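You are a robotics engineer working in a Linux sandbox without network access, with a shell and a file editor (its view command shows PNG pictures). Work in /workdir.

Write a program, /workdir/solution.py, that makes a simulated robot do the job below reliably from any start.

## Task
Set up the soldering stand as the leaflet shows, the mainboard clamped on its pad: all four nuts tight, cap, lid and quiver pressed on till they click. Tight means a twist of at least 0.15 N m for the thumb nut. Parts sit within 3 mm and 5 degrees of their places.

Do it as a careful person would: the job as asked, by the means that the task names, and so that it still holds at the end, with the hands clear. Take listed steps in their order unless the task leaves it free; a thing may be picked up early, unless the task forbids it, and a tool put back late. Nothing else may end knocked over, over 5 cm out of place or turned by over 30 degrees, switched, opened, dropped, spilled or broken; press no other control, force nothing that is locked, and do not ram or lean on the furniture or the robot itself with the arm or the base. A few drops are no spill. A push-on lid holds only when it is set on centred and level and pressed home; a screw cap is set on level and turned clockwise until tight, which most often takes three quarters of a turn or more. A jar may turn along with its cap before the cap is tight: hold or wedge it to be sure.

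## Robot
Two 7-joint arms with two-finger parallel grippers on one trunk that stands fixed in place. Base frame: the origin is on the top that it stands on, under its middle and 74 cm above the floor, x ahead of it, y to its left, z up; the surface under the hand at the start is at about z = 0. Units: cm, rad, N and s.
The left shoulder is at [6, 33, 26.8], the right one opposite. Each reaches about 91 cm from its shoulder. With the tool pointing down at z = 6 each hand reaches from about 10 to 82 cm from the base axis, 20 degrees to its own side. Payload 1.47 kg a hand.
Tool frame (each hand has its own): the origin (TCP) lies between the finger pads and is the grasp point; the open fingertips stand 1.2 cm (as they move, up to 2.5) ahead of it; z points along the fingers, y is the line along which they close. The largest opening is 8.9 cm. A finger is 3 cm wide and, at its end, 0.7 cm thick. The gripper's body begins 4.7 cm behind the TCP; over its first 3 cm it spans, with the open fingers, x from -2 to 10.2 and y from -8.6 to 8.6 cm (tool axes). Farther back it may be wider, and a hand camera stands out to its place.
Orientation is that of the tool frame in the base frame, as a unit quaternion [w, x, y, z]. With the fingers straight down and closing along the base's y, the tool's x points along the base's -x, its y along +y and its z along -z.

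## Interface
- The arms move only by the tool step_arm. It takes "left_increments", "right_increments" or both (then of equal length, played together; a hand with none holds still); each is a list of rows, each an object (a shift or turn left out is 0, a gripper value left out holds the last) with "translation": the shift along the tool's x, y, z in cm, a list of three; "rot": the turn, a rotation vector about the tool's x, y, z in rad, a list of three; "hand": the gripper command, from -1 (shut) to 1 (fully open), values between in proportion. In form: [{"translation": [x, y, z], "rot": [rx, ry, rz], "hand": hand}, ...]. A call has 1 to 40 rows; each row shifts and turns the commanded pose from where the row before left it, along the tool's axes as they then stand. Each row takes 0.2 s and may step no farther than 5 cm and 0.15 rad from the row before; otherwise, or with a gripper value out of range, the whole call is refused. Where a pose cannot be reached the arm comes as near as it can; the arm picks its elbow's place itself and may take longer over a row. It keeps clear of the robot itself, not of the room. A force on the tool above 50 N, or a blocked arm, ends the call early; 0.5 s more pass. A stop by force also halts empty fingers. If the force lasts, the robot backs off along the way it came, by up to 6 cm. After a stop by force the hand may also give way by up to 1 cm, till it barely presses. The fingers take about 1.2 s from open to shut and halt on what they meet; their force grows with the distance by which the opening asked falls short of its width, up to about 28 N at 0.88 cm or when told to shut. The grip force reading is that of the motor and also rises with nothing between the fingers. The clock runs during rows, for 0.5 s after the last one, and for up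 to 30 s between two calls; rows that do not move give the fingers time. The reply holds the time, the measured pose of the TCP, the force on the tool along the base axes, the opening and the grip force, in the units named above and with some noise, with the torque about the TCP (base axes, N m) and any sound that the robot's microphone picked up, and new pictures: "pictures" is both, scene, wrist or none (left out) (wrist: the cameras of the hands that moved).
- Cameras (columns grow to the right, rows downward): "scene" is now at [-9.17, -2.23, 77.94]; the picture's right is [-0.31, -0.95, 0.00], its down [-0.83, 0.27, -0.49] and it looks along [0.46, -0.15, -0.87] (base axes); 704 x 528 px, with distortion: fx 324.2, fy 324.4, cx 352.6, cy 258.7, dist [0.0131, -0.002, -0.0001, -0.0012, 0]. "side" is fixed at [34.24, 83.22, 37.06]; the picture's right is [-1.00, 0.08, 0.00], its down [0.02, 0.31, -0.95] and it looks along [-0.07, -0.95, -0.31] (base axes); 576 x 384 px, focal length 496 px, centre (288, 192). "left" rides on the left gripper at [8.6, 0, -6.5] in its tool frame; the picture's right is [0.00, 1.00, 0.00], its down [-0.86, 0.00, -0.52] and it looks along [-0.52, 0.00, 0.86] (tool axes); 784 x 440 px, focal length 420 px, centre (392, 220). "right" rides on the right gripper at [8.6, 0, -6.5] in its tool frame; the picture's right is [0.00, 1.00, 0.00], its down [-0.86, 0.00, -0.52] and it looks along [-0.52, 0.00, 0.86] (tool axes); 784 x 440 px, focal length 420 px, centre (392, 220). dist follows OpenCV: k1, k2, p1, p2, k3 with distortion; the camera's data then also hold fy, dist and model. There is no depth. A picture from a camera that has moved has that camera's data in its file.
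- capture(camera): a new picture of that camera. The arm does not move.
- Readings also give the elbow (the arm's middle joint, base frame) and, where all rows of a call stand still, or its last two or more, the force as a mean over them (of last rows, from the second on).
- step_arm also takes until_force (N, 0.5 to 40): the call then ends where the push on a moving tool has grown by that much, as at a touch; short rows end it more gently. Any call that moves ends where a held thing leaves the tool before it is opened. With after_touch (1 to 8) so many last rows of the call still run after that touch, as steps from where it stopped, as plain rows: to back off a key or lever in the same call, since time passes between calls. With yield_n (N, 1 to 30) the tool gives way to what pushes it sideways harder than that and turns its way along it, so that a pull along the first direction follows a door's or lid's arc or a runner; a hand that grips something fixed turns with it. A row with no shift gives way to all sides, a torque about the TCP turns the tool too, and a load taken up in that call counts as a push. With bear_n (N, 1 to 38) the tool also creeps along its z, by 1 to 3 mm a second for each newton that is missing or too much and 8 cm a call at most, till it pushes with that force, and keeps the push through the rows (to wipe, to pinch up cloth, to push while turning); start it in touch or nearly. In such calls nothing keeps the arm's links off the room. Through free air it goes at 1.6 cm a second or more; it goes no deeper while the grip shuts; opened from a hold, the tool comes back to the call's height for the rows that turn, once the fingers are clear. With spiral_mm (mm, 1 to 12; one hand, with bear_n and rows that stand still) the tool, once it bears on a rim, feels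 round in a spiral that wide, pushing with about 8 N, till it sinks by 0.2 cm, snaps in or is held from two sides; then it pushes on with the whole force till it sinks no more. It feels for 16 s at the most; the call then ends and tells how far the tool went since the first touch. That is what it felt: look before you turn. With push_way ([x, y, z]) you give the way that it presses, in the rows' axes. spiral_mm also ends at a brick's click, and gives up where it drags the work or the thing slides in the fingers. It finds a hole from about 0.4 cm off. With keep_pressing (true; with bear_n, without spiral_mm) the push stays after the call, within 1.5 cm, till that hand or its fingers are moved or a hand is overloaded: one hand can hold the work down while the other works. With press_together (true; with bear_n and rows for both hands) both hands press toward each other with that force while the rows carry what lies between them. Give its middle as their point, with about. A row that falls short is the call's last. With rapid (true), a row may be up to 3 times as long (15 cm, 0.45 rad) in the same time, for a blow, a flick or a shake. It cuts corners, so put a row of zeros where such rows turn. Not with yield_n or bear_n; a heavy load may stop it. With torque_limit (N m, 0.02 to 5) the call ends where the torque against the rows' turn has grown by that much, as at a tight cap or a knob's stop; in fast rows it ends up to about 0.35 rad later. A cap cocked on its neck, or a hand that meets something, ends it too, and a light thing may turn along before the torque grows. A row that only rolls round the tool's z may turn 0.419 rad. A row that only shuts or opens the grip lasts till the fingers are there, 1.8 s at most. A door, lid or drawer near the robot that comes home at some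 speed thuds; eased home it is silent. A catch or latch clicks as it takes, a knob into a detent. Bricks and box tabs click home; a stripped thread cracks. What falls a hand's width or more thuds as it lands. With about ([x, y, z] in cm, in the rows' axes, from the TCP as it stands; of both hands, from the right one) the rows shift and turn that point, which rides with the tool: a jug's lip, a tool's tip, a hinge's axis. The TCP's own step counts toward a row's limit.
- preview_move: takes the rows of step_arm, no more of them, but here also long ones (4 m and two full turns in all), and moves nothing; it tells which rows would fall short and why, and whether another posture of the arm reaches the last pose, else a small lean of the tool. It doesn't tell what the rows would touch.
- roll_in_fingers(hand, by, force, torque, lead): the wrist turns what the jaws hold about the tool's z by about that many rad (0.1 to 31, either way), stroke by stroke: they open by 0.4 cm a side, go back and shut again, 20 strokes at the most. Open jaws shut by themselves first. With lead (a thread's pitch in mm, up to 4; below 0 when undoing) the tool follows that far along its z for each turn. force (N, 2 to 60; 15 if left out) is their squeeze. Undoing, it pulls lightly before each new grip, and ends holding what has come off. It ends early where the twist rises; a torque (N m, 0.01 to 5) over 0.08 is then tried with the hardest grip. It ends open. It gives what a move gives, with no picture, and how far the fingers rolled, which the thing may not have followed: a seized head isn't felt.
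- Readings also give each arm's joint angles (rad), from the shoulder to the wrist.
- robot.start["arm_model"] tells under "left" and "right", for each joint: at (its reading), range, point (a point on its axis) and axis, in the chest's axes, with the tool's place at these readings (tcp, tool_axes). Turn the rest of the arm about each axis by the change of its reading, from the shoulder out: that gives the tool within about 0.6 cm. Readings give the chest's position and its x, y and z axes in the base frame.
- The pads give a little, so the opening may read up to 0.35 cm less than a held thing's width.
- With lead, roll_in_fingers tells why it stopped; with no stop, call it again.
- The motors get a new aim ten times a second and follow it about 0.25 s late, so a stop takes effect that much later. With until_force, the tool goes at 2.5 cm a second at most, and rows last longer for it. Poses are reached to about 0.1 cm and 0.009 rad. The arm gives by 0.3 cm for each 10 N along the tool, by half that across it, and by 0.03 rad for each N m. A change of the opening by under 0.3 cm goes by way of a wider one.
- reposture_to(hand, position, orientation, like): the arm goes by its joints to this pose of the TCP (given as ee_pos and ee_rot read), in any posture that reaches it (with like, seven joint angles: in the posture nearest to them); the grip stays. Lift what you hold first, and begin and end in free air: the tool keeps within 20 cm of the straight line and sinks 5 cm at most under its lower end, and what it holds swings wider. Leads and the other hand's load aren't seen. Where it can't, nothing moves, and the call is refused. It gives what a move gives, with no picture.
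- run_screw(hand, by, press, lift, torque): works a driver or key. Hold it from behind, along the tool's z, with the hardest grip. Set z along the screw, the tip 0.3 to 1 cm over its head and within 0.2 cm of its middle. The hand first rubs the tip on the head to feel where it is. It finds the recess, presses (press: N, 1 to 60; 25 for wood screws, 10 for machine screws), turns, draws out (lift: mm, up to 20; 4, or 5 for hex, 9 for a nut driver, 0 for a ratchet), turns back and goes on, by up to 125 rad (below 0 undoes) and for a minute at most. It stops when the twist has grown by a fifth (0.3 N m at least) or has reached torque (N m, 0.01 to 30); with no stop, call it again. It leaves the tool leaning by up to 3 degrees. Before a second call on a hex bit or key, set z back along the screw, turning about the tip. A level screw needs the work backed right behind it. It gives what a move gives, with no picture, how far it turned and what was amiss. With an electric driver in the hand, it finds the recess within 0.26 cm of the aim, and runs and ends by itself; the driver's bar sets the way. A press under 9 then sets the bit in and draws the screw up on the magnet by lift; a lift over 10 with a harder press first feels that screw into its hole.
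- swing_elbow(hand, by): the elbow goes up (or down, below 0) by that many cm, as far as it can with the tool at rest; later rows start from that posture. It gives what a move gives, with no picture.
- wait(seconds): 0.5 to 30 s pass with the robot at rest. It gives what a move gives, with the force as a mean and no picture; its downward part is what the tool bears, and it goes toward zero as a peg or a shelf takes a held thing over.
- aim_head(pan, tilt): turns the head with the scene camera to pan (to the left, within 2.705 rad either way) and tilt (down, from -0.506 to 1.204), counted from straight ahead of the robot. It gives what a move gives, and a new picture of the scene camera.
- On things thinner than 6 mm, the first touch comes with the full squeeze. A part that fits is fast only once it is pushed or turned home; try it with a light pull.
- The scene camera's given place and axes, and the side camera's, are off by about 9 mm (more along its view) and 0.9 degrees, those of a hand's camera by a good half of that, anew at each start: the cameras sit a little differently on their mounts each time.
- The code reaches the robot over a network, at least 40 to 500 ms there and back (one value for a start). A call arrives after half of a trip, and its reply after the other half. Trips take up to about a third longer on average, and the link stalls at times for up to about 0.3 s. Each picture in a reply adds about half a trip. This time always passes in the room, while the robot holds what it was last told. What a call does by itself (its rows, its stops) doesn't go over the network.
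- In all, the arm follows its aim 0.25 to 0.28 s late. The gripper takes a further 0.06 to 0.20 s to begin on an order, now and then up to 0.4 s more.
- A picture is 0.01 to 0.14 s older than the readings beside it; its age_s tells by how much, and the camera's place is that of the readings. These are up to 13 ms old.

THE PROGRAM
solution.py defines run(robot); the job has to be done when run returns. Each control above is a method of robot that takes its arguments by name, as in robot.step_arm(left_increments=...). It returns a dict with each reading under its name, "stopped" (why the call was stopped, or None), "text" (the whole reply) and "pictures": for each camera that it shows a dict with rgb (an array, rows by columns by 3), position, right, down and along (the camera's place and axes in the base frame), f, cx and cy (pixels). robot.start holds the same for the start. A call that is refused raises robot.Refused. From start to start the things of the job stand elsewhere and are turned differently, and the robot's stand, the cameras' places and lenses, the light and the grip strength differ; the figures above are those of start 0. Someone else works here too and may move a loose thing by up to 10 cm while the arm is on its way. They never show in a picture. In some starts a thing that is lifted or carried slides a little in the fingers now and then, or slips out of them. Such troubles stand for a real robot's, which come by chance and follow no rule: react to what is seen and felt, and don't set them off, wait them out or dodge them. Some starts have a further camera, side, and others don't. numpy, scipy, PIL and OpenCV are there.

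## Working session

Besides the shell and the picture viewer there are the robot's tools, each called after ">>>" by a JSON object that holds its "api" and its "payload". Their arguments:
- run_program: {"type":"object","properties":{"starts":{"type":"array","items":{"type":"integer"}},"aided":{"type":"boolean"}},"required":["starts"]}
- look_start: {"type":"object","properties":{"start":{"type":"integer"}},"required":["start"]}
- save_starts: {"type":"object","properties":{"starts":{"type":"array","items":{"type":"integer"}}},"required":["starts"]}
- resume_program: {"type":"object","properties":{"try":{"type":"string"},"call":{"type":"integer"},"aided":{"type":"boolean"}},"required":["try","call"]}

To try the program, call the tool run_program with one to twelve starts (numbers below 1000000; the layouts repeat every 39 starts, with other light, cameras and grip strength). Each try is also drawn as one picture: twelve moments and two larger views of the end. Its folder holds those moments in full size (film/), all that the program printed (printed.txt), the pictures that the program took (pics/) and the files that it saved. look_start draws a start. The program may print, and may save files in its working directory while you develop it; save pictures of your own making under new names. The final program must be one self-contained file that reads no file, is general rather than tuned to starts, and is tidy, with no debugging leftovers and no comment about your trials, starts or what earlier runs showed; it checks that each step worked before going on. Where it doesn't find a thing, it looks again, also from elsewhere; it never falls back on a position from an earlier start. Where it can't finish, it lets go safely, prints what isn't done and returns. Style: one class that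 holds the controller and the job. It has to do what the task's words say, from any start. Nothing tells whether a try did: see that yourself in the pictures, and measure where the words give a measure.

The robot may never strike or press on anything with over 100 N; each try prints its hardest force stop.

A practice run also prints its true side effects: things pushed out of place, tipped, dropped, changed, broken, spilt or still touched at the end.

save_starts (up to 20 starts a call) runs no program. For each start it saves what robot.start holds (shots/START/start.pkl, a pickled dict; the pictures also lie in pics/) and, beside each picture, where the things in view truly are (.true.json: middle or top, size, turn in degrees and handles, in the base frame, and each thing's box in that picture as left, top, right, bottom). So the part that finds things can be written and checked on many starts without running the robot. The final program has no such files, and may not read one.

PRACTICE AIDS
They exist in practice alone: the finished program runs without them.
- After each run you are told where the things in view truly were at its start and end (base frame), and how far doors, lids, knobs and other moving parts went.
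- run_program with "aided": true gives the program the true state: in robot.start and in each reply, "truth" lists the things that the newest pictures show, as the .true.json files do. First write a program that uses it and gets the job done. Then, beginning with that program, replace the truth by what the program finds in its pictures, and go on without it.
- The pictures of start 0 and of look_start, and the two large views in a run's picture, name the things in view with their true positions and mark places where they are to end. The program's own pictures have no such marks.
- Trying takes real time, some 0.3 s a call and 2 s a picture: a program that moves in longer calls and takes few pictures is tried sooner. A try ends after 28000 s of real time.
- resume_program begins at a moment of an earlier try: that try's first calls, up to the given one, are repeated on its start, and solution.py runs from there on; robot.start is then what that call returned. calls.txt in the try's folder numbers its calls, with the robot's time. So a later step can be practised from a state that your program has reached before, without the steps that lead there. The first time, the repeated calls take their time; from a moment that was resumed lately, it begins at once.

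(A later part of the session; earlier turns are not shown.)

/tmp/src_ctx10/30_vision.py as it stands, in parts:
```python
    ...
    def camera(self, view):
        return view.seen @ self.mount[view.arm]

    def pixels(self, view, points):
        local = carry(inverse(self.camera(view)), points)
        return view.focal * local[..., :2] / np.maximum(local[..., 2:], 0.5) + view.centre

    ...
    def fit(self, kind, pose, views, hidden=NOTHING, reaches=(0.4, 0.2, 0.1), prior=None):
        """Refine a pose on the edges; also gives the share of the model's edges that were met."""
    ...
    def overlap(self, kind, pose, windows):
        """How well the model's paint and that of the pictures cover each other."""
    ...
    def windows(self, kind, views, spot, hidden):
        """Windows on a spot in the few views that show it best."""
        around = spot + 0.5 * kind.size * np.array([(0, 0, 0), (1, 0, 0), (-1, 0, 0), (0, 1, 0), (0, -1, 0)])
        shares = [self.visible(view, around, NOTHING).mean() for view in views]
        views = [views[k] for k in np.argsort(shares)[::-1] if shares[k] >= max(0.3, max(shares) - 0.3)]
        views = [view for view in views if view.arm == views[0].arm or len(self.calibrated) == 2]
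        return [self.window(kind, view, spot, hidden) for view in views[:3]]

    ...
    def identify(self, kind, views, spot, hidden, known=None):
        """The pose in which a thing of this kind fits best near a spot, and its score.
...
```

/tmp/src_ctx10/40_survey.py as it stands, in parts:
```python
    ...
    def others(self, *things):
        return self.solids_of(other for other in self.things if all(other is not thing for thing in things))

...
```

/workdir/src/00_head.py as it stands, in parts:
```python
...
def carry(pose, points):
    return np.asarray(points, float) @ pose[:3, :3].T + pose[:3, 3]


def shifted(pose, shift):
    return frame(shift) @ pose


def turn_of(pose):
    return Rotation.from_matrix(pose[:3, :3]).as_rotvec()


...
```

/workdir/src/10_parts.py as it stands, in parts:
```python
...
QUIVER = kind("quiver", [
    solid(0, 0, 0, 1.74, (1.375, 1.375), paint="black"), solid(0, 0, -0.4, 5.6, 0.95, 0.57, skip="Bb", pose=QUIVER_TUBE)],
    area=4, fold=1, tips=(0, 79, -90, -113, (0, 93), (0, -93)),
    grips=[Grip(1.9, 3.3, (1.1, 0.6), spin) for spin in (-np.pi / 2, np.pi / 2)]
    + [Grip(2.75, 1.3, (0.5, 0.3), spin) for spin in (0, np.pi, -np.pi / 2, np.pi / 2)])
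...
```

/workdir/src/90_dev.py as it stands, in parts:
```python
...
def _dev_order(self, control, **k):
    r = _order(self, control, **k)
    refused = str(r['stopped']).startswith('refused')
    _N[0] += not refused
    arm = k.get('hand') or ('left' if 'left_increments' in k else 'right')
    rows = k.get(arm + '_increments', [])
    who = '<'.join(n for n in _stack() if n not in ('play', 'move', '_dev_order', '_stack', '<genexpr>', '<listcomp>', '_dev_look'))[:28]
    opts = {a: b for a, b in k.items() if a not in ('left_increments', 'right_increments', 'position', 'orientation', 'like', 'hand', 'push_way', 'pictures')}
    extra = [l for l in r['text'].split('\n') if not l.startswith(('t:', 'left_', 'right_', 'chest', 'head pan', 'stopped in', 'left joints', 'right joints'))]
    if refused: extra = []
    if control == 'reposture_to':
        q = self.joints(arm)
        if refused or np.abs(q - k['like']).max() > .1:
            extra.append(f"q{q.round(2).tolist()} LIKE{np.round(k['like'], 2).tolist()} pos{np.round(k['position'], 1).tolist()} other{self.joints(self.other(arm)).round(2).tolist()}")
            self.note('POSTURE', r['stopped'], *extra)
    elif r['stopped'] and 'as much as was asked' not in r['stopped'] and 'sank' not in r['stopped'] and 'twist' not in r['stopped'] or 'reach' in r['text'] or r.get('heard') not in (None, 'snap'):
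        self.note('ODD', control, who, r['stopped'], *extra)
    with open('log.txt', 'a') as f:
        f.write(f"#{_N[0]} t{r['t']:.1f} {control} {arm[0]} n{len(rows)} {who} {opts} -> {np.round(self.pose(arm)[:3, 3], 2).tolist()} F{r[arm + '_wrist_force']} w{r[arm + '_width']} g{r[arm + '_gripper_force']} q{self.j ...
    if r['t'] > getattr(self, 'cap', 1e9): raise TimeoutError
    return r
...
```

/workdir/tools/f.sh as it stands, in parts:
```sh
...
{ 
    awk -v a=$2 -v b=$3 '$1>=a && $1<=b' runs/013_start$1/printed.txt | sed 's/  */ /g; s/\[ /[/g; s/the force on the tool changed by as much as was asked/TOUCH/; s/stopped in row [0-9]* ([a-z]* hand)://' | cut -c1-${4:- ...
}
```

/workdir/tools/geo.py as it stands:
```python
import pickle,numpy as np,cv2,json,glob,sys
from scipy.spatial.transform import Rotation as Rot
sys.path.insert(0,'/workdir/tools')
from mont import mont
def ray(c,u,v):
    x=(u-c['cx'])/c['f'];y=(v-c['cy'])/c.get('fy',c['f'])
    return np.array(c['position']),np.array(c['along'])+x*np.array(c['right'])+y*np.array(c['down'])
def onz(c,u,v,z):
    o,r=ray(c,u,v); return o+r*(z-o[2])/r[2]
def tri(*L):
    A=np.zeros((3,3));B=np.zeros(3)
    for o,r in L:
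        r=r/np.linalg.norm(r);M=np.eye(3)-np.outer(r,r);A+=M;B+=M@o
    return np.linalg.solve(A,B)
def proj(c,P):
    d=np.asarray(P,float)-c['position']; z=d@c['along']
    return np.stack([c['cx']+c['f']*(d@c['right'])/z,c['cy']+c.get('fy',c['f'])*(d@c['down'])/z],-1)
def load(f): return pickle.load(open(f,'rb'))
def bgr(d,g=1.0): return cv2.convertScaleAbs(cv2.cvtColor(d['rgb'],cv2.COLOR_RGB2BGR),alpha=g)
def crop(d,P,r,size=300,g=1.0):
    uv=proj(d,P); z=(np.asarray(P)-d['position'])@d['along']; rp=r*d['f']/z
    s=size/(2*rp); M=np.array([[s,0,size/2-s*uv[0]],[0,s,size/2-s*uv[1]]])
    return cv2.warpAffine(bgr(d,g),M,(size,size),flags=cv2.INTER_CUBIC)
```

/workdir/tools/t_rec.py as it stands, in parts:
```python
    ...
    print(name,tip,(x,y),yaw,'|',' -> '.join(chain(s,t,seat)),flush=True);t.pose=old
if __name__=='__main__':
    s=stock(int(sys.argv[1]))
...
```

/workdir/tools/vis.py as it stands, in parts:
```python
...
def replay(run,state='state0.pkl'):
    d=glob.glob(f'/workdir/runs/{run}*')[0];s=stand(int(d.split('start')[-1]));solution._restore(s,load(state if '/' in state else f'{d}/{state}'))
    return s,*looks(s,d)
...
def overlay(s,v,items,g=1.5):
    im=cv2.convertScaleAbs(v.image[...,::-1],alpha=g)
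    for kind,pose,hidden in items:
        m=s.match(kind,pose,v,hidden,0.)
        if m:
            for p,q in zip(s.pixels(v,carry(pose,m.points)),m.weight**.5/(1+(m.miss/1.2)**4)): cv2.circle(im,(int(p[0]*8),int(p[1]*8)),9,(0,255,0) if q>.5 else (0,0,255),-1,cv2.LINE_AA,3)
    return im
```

```bash
cd /workdir; for n in 160 161 162 165 167 168 173 178; do echo == $n; sed -n '/===== 19/,$p' runs/022_start$n/printed.txt | grep -v "follow \|locate\|^ *$" | sed 's/^[0-9.]* #[0-9]* //;s/hold iron \[[^]]*\] change/ch/;s/stopped in row/stop/' | awk '/^P ok/{printf "%s%s ", $4,$5; next} {print}' | cut -c1-170 | head -24; done
```

```text
== 160
===== 19 iron
plan iron right direct 5.25 [8.73 0.   9.25] lean 50 slants [40, 25] to [ 32.1 -39.8   2.9] 25 
ch [-0.01  0.   -0.  ] [-0.001 -0.     0.001] 0.76
G stage 1.37 1.49 3.6 None
ch [-0.    0.    0.01] [-0.    -0.006  0.   ] 0.66
G stage 1.41 1.48 0.3 None
ch [-0.    0.01  0.04] [-0.    -0.003  0.   ] 0.64
G ramp 1.37 1.5 6.1 None
ch [ 0.   -0.01  0.03] [ 0.     0.003 -0.   ] 0.73
G ramp 1.41 1.49 0.6 None
ch [-0.   -0.    0.06] [ 0.002 -0.003 -0.002] 0.64
ch [-0.    0.   -0.03] [ 0.    -0.003 -0.   ] 0.74
ch [-0.   -0.    0.05] [ 0.003 -0.002 -0.004] 0.66
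tool y in tube [1. 0. 0.] tool z [ 0.   -0.77 -0.64]
G stage 1.34 1.3 0.0 None
ch [-0.   -0.01  0.01] [ 0.019 -0.001 -0.023] 0.07
(0,0) (-0.3,0) (0,0) (0.3,0) (0,0.2) (0,-0.2) (0,0.35) (0,-0.35) (0,0) (-0.45,0) (0,0) (0.45,0) (0.7,0) (0.3,0) (0,0) P release 1.6 (0, 0) [ 0.03 -0.03  1.84] None 
RESULT TIME CAP at 19 iron failed []
== 161
== 162
===== 19 iron
plan iron right direct 5.24 [8.73 0.   9.25] lean 50 slants [40, 25] to [ 36.8 -34.3   2.9] 25 
ch [0.04 0.   0.  ] [-0.001  0.     0.001] 0.75
G stage 1.37 1.51 3.1 None
ch [-0.    0.    0.05] [ 0.005 -0.003 -0.006] 0.67
G stage 1.41 1.49 1.5 None
ch [-0.   -0.    0.04] [-0.001 -0.001  0.001] 0.66
G ramp 1.37 1.48 4.2 None
ch [-0.    0.02  0.02] [ 0.    -0.001 -0.   ] 0.76
G ramp 1.41 1.5 2.0 None
ch [0.   0.02 0.89] [ 0.001  0.001 -0.002] 0.7
ch [ 0.    0.02 -0.01] [ 0.     0.001 -0.   ] 0.77
ch [-0.   -0.01  0.04] [ 0.002 -0.001 -0.002] 0.73
tool y in tube [1.   0.   0.01] tool z [ 0.   -0.77 -0.64]
G stage 1.34 1.3 0.0 None
ch [ 0.   -0.    0.01] [ 0.001  0.    -0.001] 0.17
(0,0) (-0.3,0) (0,0) (0.3,0) (0,0.2) (0,-0.2) (0,0.35) (0,-0.35) (0,0) (-0.45,0) (0,0) (0.45,0) (0.3,0) P release 1.6 (0, 0) [-0.1  -0.05  2.06] None 
RESULT TIME CAP at 19 iron failed []
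== 165
===== 19 iron
plan iron right direct 7.47 [-11.01   0.     4.87] lean 75 slants [21, 50] to [ 31.8 -19.2   2.9] 25 
ch [ 0.02  0.01 -0.  ] [-0.     0.001 -0.001] 0.75
G stage 1.37 1.46 3.0 None
ch [0.01 0.   0.53] [ 0.001 -0.014  0.003] 0.72
G stage 1.41 1.49 0.9 None
ch [0.01 0.   0.44] [-0.    -0.016 -0.001] 0.68
G ramp 1.37 1.48 6.3 None
ch [ 0.    0.   -0.09] [ 0.    -0.005  0.001] 0.75
G ramp 1.41 1.49 2.6 None
ch [0.01 0.   0.49] [ 0.    -0.015  0.   ] 0.7
ch [-0.    0.02 -0.11] [-0.     0.017 -0.001] 0.72
ch [-0.   -0.01  0.02] [0.    0.005 0.   ] 0.76
tool y in tube [-1.  0.  0.] tool z [-0.   -0.96 -0.28]
G stage 1.34 1.33 0.1 None
ch [-0.   -0.    0.01] [ 0.002 -0.003  0.008] 0.41
(0,0) (0.3,0) (0,0) (-0.3,0) (0,0.2) (0,0.35) (0,-0.35) (0,0) (0.45,0) (0,0) P release 3.2 (0, 0) [-0.1   0.12  3.75] None 
RESULT TIME CAP at 19 iron failed []
== 167
===== 19 iron
POSTURE None q[0.82, -0.02, 0.34, 1.98, 0.0, 1.18, -1.74] LIKE[1.16, -0.01, 0.0, 1.98, 0.0, 1.17, -1.74] pos[24.6, 10.2, 25.4] other[-0.03, -0.5, 0.02, 1.65, 0.01, 2.0, 2
POSTURE None q[0.61, -0.01, 0.24, 1.98, 0.0, 1.18, 1.72] LIKE[0.84, -0.01, 0.0, 1.98, 0.0, 1.18, 1.72] pos[37.3, 2.3, 25.4] other[-0.03, -0.5, 0.02, 1.65, 0.01, 2.0, 2.89
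plan iron left direct 5.64 [-11.01   0.     4.57] lean 75 slants [15, 50] to [36.  -3.9  2.9] 25 
POSTURE None q[0.43, 0.09, 0.18, 1.51, -0.16, 1.51, 0.57] LIKE[0.58, 0.09, 0.02, 1.51, -0.15, 1.51, 0.56] pos[49.8, 7.2, 38.1] other[-0.02, -0.5, 0.01, 1.65, 0.0, 2.0, 1.
ch [-0.04  0.02 -0.  ] [-0.001 -0.004 -0.003] 0.76
G stage 1.37 1.48 3.5 None
ch [0.   0.01 0.61] [ 0.001 -0.01   0.003] 0.69
G stage 1.41 1.47 1.3 None
ch [0.   0.01 0.65] [ 0.001 -0.012  0.003] 0.7
G ramp 1.37 1.47 5.5 None
ch [0.   0.01 0.15] [ 0.    -0.007  0.001] 0.77
G ramp 1.41 1.48 2.9 None
ch [0.   0.02 0.95] [ 0.001 -0.007  0.004] 0.67
ch [0.   0.   0.07] [-0. -0. -0.] 0.74
ch [0.   0.01 0.01] [-0.     0.003 -0.001] 0.78
tool y in tube [-1. -0. -0.] tool z [ 0.   -0.97 -0.26]
ODD step_arm _soft<_probe<bring_in<attemp None heard: thud
G stage 1.34 1.34 0.1 None
ch [-0.    0.01 -0.01] [0.007 0.001 0.026] 0.15
(0,0) (-0.3,0) (0,0) (0.3,0) (0,0.2) (0,-0.2) (0,0.35) (0,-0.35) (0,0) (-0.45,0) (0,0) (0.45,0) (0.7,0) (0.3,0) (0,0) P release 2.4 (0, 0) [ 0.12 -0.06  2.45] None 
RESULT TIME CAP at 19 iron failed []
== 168
===== 19 iron
plan iron right direct 5.05 [-11.01   0.     4.57] lean 75 slants [15, 50] to [ 37.2 -39.9   2.9] 25 
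ch [-0.1   0.01 -0.  ] [-0.     0.003 -0.   ] 0.73
G stage 1.37 1.47 3.8 None
ch [ 0.01 -0.01  0.52] [ 0.    -0.01   0.001] 0.76
G stage 1.41 1.47 0.7 None
ch [ 0.01 -0.01  0.52] [ 0.001 -0.015  0.003] 0.74
G ramp 1.37 1.46 3.3 None
ch [ 0.   -0.    0.08] [ 0.    -0.008  0.002] 0.74
G ramp 1.41 1.49 2.4 None
ch [ 0.01 -0.01  0.6 ] [ 0.001 -0.012  0.004] 0.71
ch [-0.    0.   -0.08] [0.    0.004 0.001] 0.73
POSTURE None q[0.24, 0.03, -0.39, 2.11, -0.12, 1.87, 3.0] LIKE[0.37, 0.03, -0.52, 2.11, -0.11, 1.87, 3.0] pos[30.6, -39.9, 22.6] other[0.01, -0.5, -0.0, 1.65, -0.0, 2.0, 
ch [-0.    0.    0.02] [ 0.    -0.001  0.001] 0.77
tool y in tube [-1.  0. -0.] tool z [-0.   -0.97 -0.26]
G stage 1.3 1.5 5.2 None
ch [-0.  0.  0.] [ 0. -0.  0.] 0.77
(0,0) (0.3,0) (0,0) (-0.3,0) (0,0.2) (0,-0.2) ODD step_arm lower<go<_probe<bring_in<att None heard: pop
P  2.5 (0, 0.35) [-0.3  -0.13  2.61] None pop
RESULT TIME CAP at 19 iron failed []
== 173
===== 19 iron
plan iron right direct 5.08 [-11.01   0.     4.57] lean 75 slants [15, 50] to [ 36.8 -14.2   2.9] 25 
ch [ 0.    0.01 -0.  ] [-0.    -0.003 -0.   ] 0.74
G stage 1.37 1.46 6.4 None
ch [0.01 0.   0.59] [ 0.001 -0.012  0.003] 0.71
G stage 1.41 1.48 1.2 None
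ch [ 0.01 -0.01  0.3 ] [ 0.    -0.02   0.001] 0.69
G ramp 1.37 1.47 5.0 None
ch [-0.    0.   -0.02] [0.    0.004 0.   ] 0.73
G ramp 1.41 1.47 1.7 None
ch [0.01 0.01 0.53] [ 0.001 -0.006  0.003] 0.73
ch [-0.  0.  0.] [0.    0.004 0.001] 0.75
POSTURE None q[0.5, 0.12, -0.11, 2.0, 0.32, 1.84, -2.8] LIKE[0.39, 0.12, 0.01, 2.01, 0.31, 1.83, -2.79] pos[30.4, -14.2, 22.6] other[-0.02, -0.5, 0.01, 1.65, 0.0, 2.0, 2.
ch [-0.    0.01  0.02] [-0.     0.002 -0.001] 0.77
tool y in tube [-1.  0.  0.] tool z [-0.   -0.97 -0.26]
ODD step_arm _soft<_probe<bring_in<attemp None heard: thud
G stage 1.34 1.37 0.2 None
ch [-0.    0.    0.01] [0.003 0.002 0.011] 0.21
(0,0) (0.3,0) (0,0) (-0.3,0) (0,0.2) (0,-0.2) (0,0.35) (0,-0.35) (0.45,0) P release 2.4 (0, 0) [0.02 0.03 2.84] None 
RESULT TIME CAP at 19 iron failed []
== 178
===== 19 iron
POSTURE None q[0.91, -0.0, 0.23, 1.97, 0.0, 1.17, -1.74] LIKE[1.14, -0.0, 0.0, 1.97, 0.0, 1.17, -1.74] pos[25.7, 10.0, 25.4] other[-0.02, -0.5, 0.01, 1.65, 0.0, 2.0, 2.89
POSTURE None q[0.7, 0.0, 0.13, 1.96, 0.0, 1.18, 1.72] LIKE[0.83, 0.0, 0.0, 1.97, 0.0, 1.17, 1.72] pos[38.2, 1.9, 25.4] other[-0.02, -0.5, 0.01, 1.65, 0.0, 2.0, 2.89]
plan iron left direct 5.63 [-11.01   0.     4.57] lean 75 slants [15, 50] to [36.8 -4.1  2.9] 25 
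POSTURE None q[0.44, 0.08, 0.17, 1.52, -0.16, 1.5, 0.56] LIKE[0.58, 0.08, 0.02, 1.53, -0.15, 1.5, 0.56] pos[49.7, 7.5, 38.0] other[-0.0, -0.5, 0.0, 1.65, 0.0, 2.0, 1.78]
ch [ 0.11 -0.02 -0.  ] [-0.    -0.    -0.001] 0.69
G stage 1.37 1.45 3.3 None
ch [0.01 0.01 0.35] [-0.001 -0.023 -0.002] 0.62
G stage 1.41 1.49 0.4 None
ch [ 0.01 -0.    0.53] [-0.    -0.017 -0.001] 0.7
G ramp 1.37 1.47 5.6 None
ch [-0.    0.   -0.01] [ 0.    -0.002  0.   ] 0.7
G ramp 1.41 1.48 2.1 None
ch [0.01 0.01 0.42] [-0.    -0.018 -0.001] 0.67
ch [-0.    0.   -0.01] [0.    0.004 0.001] 0.7
ch [-0.   -0.    0.06] [-0.001  0.006 -0.002] 0.74
tool y in tube [-1.  0. -0.] tool z [-0.   -0.96 -0.27]
ODD step_arm _soft<_probe<bring_in<attemp None heard: thud
G stage 1.34 1.33 0.1 None
ch [-0.   -0.01 -0.03] [-0.004  0.006 -0.013] 0.26
(0,0) (-0.3,0) (0,0) (0.3,0) (0,0.2) (0,-0.2) (0,0.35) (0,-0.35) (0,0) (-0.45,0) (0,0) (0.45,0) (0.7,0) (0.3,0) (0,0) P release 2.4 (0, 0) [ 0.08 -0.05  2.38] None 
RESULT TIME CAP at 19 iron failed []
```

```bash
cd /workdir; grep "go<_probe" runs/022_start173/log.txt | cut -c1-130 | awk '{print $1,$5,$10,$11,$12}' | sed -n '1,4p;9,12p;17,20p;28,40p'; tail -3 runs/022_start173/calls.txt | cut -c1-300; grep -v "^ *$" runs/022_start161/printed.txt | sed -n '/===== 18/,$p' | grep -v "   quiver\|POSTURE" | cut -c1-150 | head -30
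```

```text
#116 n5 [30.65, -14.19, 19.78]
#117 n10 [31.55, -14.32, 17.92]
#118 n8 [32.21, -14.27, 16.59]
#119 n8 [32.72, -14.35, 15.26]
#124 n8 [32.46, -14.28, 15.04]
#125 n13 [30.34, -14.23, 19.6]
#126 n2 [30.65, -14.35, 19.7]
#127 n10 [31.54, -14.32, 17.97]
#132 n10 [31.72, -14.25, 18.11]
#133 n8 [32.4, -14.25, 16.74]
#134 n8 [32.96, -14.38, 15.46]
#135 n13 [30.87, -14.22, 19.87]
#143 n8 [32.1, -14.42, 16.7]
#144 n8 [32.64, -14.41, 15.3]
#145 n13 [30.49, -14.35, 19.88]
#146 n3 [30.49, -13.89, 19.87]
#147 n10 [31.49, -13.9, 18.16]
#148 n8 [32.08, -13.94, 16.8]
#149 n8 [32.64, -13.95, 15.35]
#150 n13 [30.52, -13.93, 19.93]
#151 n4 [30.58, -14.66, 19.8]
#152 n10 [31.45, -14.59, 18.06]
#153 n8 [31.97, -14.67, 16.68]
#154 n8 [32.65, -14.71, 15.38]
#155 n13 [30.56, -14.56, 19.93]
174 433.5 s step_arm
175 435.7 s step_arm
176 438.0 s step_arm
94.6 #54 ===== 18 quiver
132.9 #58 locate quiver [ 54.63 -33.07   0.12] 0 0.73
132.9 #58 plan quiver right direct 0.02 [ 0.   -0.    4.72] lean 0 slants [0, 0] to [ 35.8 -13.8   1.1] 0 
140.2 #61 follow quiver [-0.04  0.    0.  ] -0.003 0.77
147.4 #65 hold quiver [-0.01  0.    3.77] change [-0.02  0.01  0.  ] [0.    0.    0.001] 0.53
153.7 #67 FELL quiver [ 35.8 -13.8   1.1] from 5.8
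154.4 #69 ODD step_arm rise<views_from<views_on<loc stopped in row 1 (right hand): the held thing left the tool; the commanded pose is now the measure
168.2 #75 locate quiver [ 35.5  -13.73   3.  ] 84 0.52
186.7 #79 locate quiver [ 35.5  -13.76   2.94] 83 0.52
246.4 #99 locate quiver [ 35.49 -13.73   2.93] 83 0.5
266.1 #103 locate quiver [ 35.5  -13.74   2.93] 83 0.52
287.8 #108 locate quiver [37.27  9.79  2.09] 91 0.22
387.2 #145 locate quiver [ 35.49 -13.73   2.96] 83 0.51
406.4 #149 locate quiver [ 35.49 -13.76   2.96] 83 0.51
406.4 #149 FAILED 18 quiver
415.6 #150 RESULT undone ['pad', 'mainboard', 'spacer', 'spacer', 'spacer', 'spacer', 'bar', 'bar', 'nut', 'nut', 'nut', 'nut', 'tin', 'reel', 'cap', 
```

```bash
cd /workdir/tools; cat vis.py | head -70; cat t_x.py
```

```text
import sys,time; sys.path.insert(0,'/workdir/tools'); sys.path.insert(0,'/workdir')
from geo import load,mont,glob,json
from solution import *
np.set_printoptions(suppress=True,linewidth=160,precision=2)
def stand(n):
    return SolderingStand(SimpleNamespace(start=load(f'/workdir/shots/{n%39}/start.pkl')))
def draw(s,view,kind,pose,size=220,r=None,g=1.3,txt='',hidden=NOTHING):
    c=carry(pose,kind.middle);eye=s.camera(view)[:3,3];u=s.pixels(view,c);r=r or kind.size*1.15+.6
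    k=size/(2*r*420/np.linalg.norm(c-eye));A=np.array([[k,0,size/2-k*u[0]],[0,k,size/2-k*u[1]]])
    im=cv2.warpAffine(cv2.convertScaleAbs(view.image[...,::-1],alpha=g),A,(size,size),flags=cv2.INTER_CUBIC)
    m=s.match(kind,pose,view,hidden,0.)
    if m:
        for p in s.pixels(view,carry(pose,m.points))@A[:,:2].T+A[:,2]: cv2.circle(im,(int(p[0]*8),int(p[1]*8)),7,(255,0,255),-1,cv2.LINE_AA,3)
    cv2.putText(im,txt,(2,12),0,.4,(0,255,255),1)
    return im
def classmap(s,view):
    cols=dict(mat=(60,90,60),white=(230,230,230),grey=(255,200,120),slate=(120,120,120),black=(200,0,200),red=(0,0,255),orange=(0,120,255),gold=(0,180,220),yellow=(0,255,255),blue=(255,80,0),green=(0,255,0))
    out=np.zeros(view.image.shape,np.uint8)
    for p,c in cols.items(): out[s.likeness(view.colours,p)>.5]=c
    return out
def survey(n):
    s=stand(n);sv=load(sorted(glob.glob(f'/workdir/runs/*_start{n}/survey.pkl'))[-1]);s.room=SimpleNamespace(**sv['room'])
    return s,[s.view_of(w['arm'],w['pic'],8.88) for w in sv['views']]
import os
KIND={k.name:k for k in KINDS}
import solution
def looks(s,d):
    L=json.load(open(d+'/looks.json'));P=[f for f in sorted(glob.glob(d+'/pics/*.json')) if 'scene' not in f and 'side' not in f and 'true' not in f];C=[json.load(open(f)) for f in P]
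    def view(i):
        l=L[i];k=min(range(len(P)),key=lambda k:np.abs(np.subtract(C[k]['position'],l['position'])).sum()+1e-4*abs(k-i));c=dict(C[k]);c['rgb']=cv2.imread(P[k][:-5]+'.png')[...,::-1].copy()
        v=s.view_of(l['arm'],c,l['width']);v.log=l;v.file=P[k][:-5]+'.png';return v
    return L,view
def replay(run,state='state0.pkl'):
    d=glob.glob(f'/workdir/runs/{run}*')[0];s=stand(int(d.split('start')[-1]));solution._restore(s,load(state if '/' in state else f'{d}/{state}'))
    return s,*looks(s,d)
def plane(s,v,pose,hx,hy,z,k=20,g=1.3):
    X,Y=np.meshgrid(np.arange(-hx,hx,1/k),np.arange(hy,-hy,-1/k));P=carry(pose,np.stack([X,Y,X*0+z],-1))
    return cv2.convertScaleAbs(cv2.remap(v.image[...,::-1].copy(),*np.float32(np.moveaxis(s.pixels(v,P),-1,0)),cv2.INTER_CUBIC),alpha=g)
def overlay(s,v,items,g=1.5):
    im=cv2.convertScaleAbs(v.image[...,::-1],alpha=g)
    for kind,pose,hidden in items:
        m=s.match(kind,pose,v,hidden,0.)
        if m:
            for p,q in zip(s.pixels(v,carry(pose,m.points)),m.weight**.5/(1+(m.miss/1.2)**4)): cv2.circle(im,(int(p[0]*8),int(p[1]*8)),9,(0,255,0) if q>.5 else (0,0,255),-1,cv2.LINE_AA,3)
    return im
from vis import *
ims=[]
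def crop(s,v,c,r,txt):
    eye=s.camera(v)[:3,3];u=s.pixels(v,np.array(c,float));size=260
    k=size/(2*r*420/np.linalg.norm(c-eye));A=np.array([[k,0,size/2-k*u[0]],[0,k,size/2-k*u[1]]])
    im=cv2.warpAffine(cv2.convertScaleAbs(v.image[...,::-1],alpha=1.4),A,(size,size),flags=cv2.INTER_CUBIC);cv2.putText(im,txt,(2,12),0,.4,(0,255,255),1);return im
for run,ts,c in (('019_start175',(1806,1841),(52.7,-43.7,3)),('019_start170',(1911,1925),(36.5,-13.8,3)),('020_start172',(100,137),(22.6,-34.6,3))):
    s,L,view=replay(run,'state18.pkl')
    for i,l in enumerate(L):
        if ts[0]<=l['t']<=ts[1]:
            v=view(i);ims.append(crop(s,v,np.array(c) if l['caller']!='line_up' else carry(v.tool,(0,0,3)),6,f"{run[-3:]} {i} {l['caller']}"))
while len(ims)%6: ims.append(ims[0]*0)
cv2.imwrite('../view/a.png',np.vstack([np.hstack(ims[k:k+6]) for k in range(0,len(ims),6)]))
```

```bash
cd /workdir/tools; cat > t_q.py <<'EOF'
from vis import *
import pickle
# cases: run, t0, t1, spot
CASES=[('022_start161',150,169,(35.5,-13.7,3)),('022_start161',170,187,(35.5,-13.7,3)),('019_start170',1911,1925,(36.5,-13.8,3)),('019_start175',1800,1822,(52.7,-43.7,1)),('020_start172',100,122,(22.6,-34.6,1))]
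def case(run,t0,t1,c):
    s,L,view=replay(run,'state18.pkl');s.note=lambda *a:None
    V=[view(i) for i,l in enumerate(L) if t0<=l['t']<=t1 and l['caller'] in('views_from','<listcomp>')][-2:]
    q=[t for t in s.things if t.kind is QUIVER]
    if c[2]>2: s.fallen.add('quiver')
    return s,V,s.others(*q),np.array(c,float),q[0].pose
if __name__=='__main__':
  ims=[]
  for a in CASES:
    s,V,hid,c,known=case(*a)
    pose,score=s.identify(QUIVER,V,c,hid,known=shifted(known,c-carry(known,QUIVER.middle)))
    pose,score=s.identify(QUIVER,V,carry(pose,QUIVER.middle),hid,known=pose)
    W=s.windows(QUIVER,V,carry(pose,QUIVER.middle),hid)
    print(a[0],len(V),pose[:3,3],turn_of(pose),round(score,2),'met',[round(s.fit(QUIVER,pose,[v],hid,())[1],2) for v in V],'ov',round(s.overlap(QUIVER,pose,W),2))
    for v in V:
        im=overlay(s,v,[(QUIVER,pose,hid)],1.4);u=s.pixels(v,carry(pose,(0,-.5,3)));size=310
        k=size/(2*5.2*420/np.linalg.norm(c-s.camera(v)[:3,3]));A=np.array([[k,0,size/2-k*u[0]],[0,k,size/2-k*u[1]]])
        ims.append(cv2.warpAffine(im,A,(size,size),flags=cv2.INTER_CUBIC))
  while len(ims)%5: ims.append(ims[0]*0)
  cv2.imwrite('../view/a.png',np.vstack([np.hstack(ims[k:k+5]) for k in range(0,len(ims),5)]))
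EOF
python3 t_q.py
```

```text
022_start161 2 [ 35.5  -13.73   3.01] [ 1.17 -1.07 -1.24] 0.52 met [np.float64(0.71), np.float64(0.69)] ov 0.38
022_start161 2 [ 35.5  -13.76   2.94] [ 1.17 -1.06 -1.25] 0.52 met [np.float64(0.7), np.float64(0.67)] ov 0.39
019_start170 2 [ 36.51 -13.85   2.95] [ 1.12 -1.17 -1.38] 0.54 met [np.float64(0.78), np.float64(0.8)] ov 0.32
019_start175 2 [ 52.46 -43.99   0.45] [-0.34 -0.07 -2.72] 0.7 met [np.float64(0.79), np.float64(0.65)] ov 0.64
020_start172 1 [ 22.4  -34.77   0.16] [ 0.08 -0.07 -2.32] 0.65 met [np.float64(0.57)] ov 0.62
```

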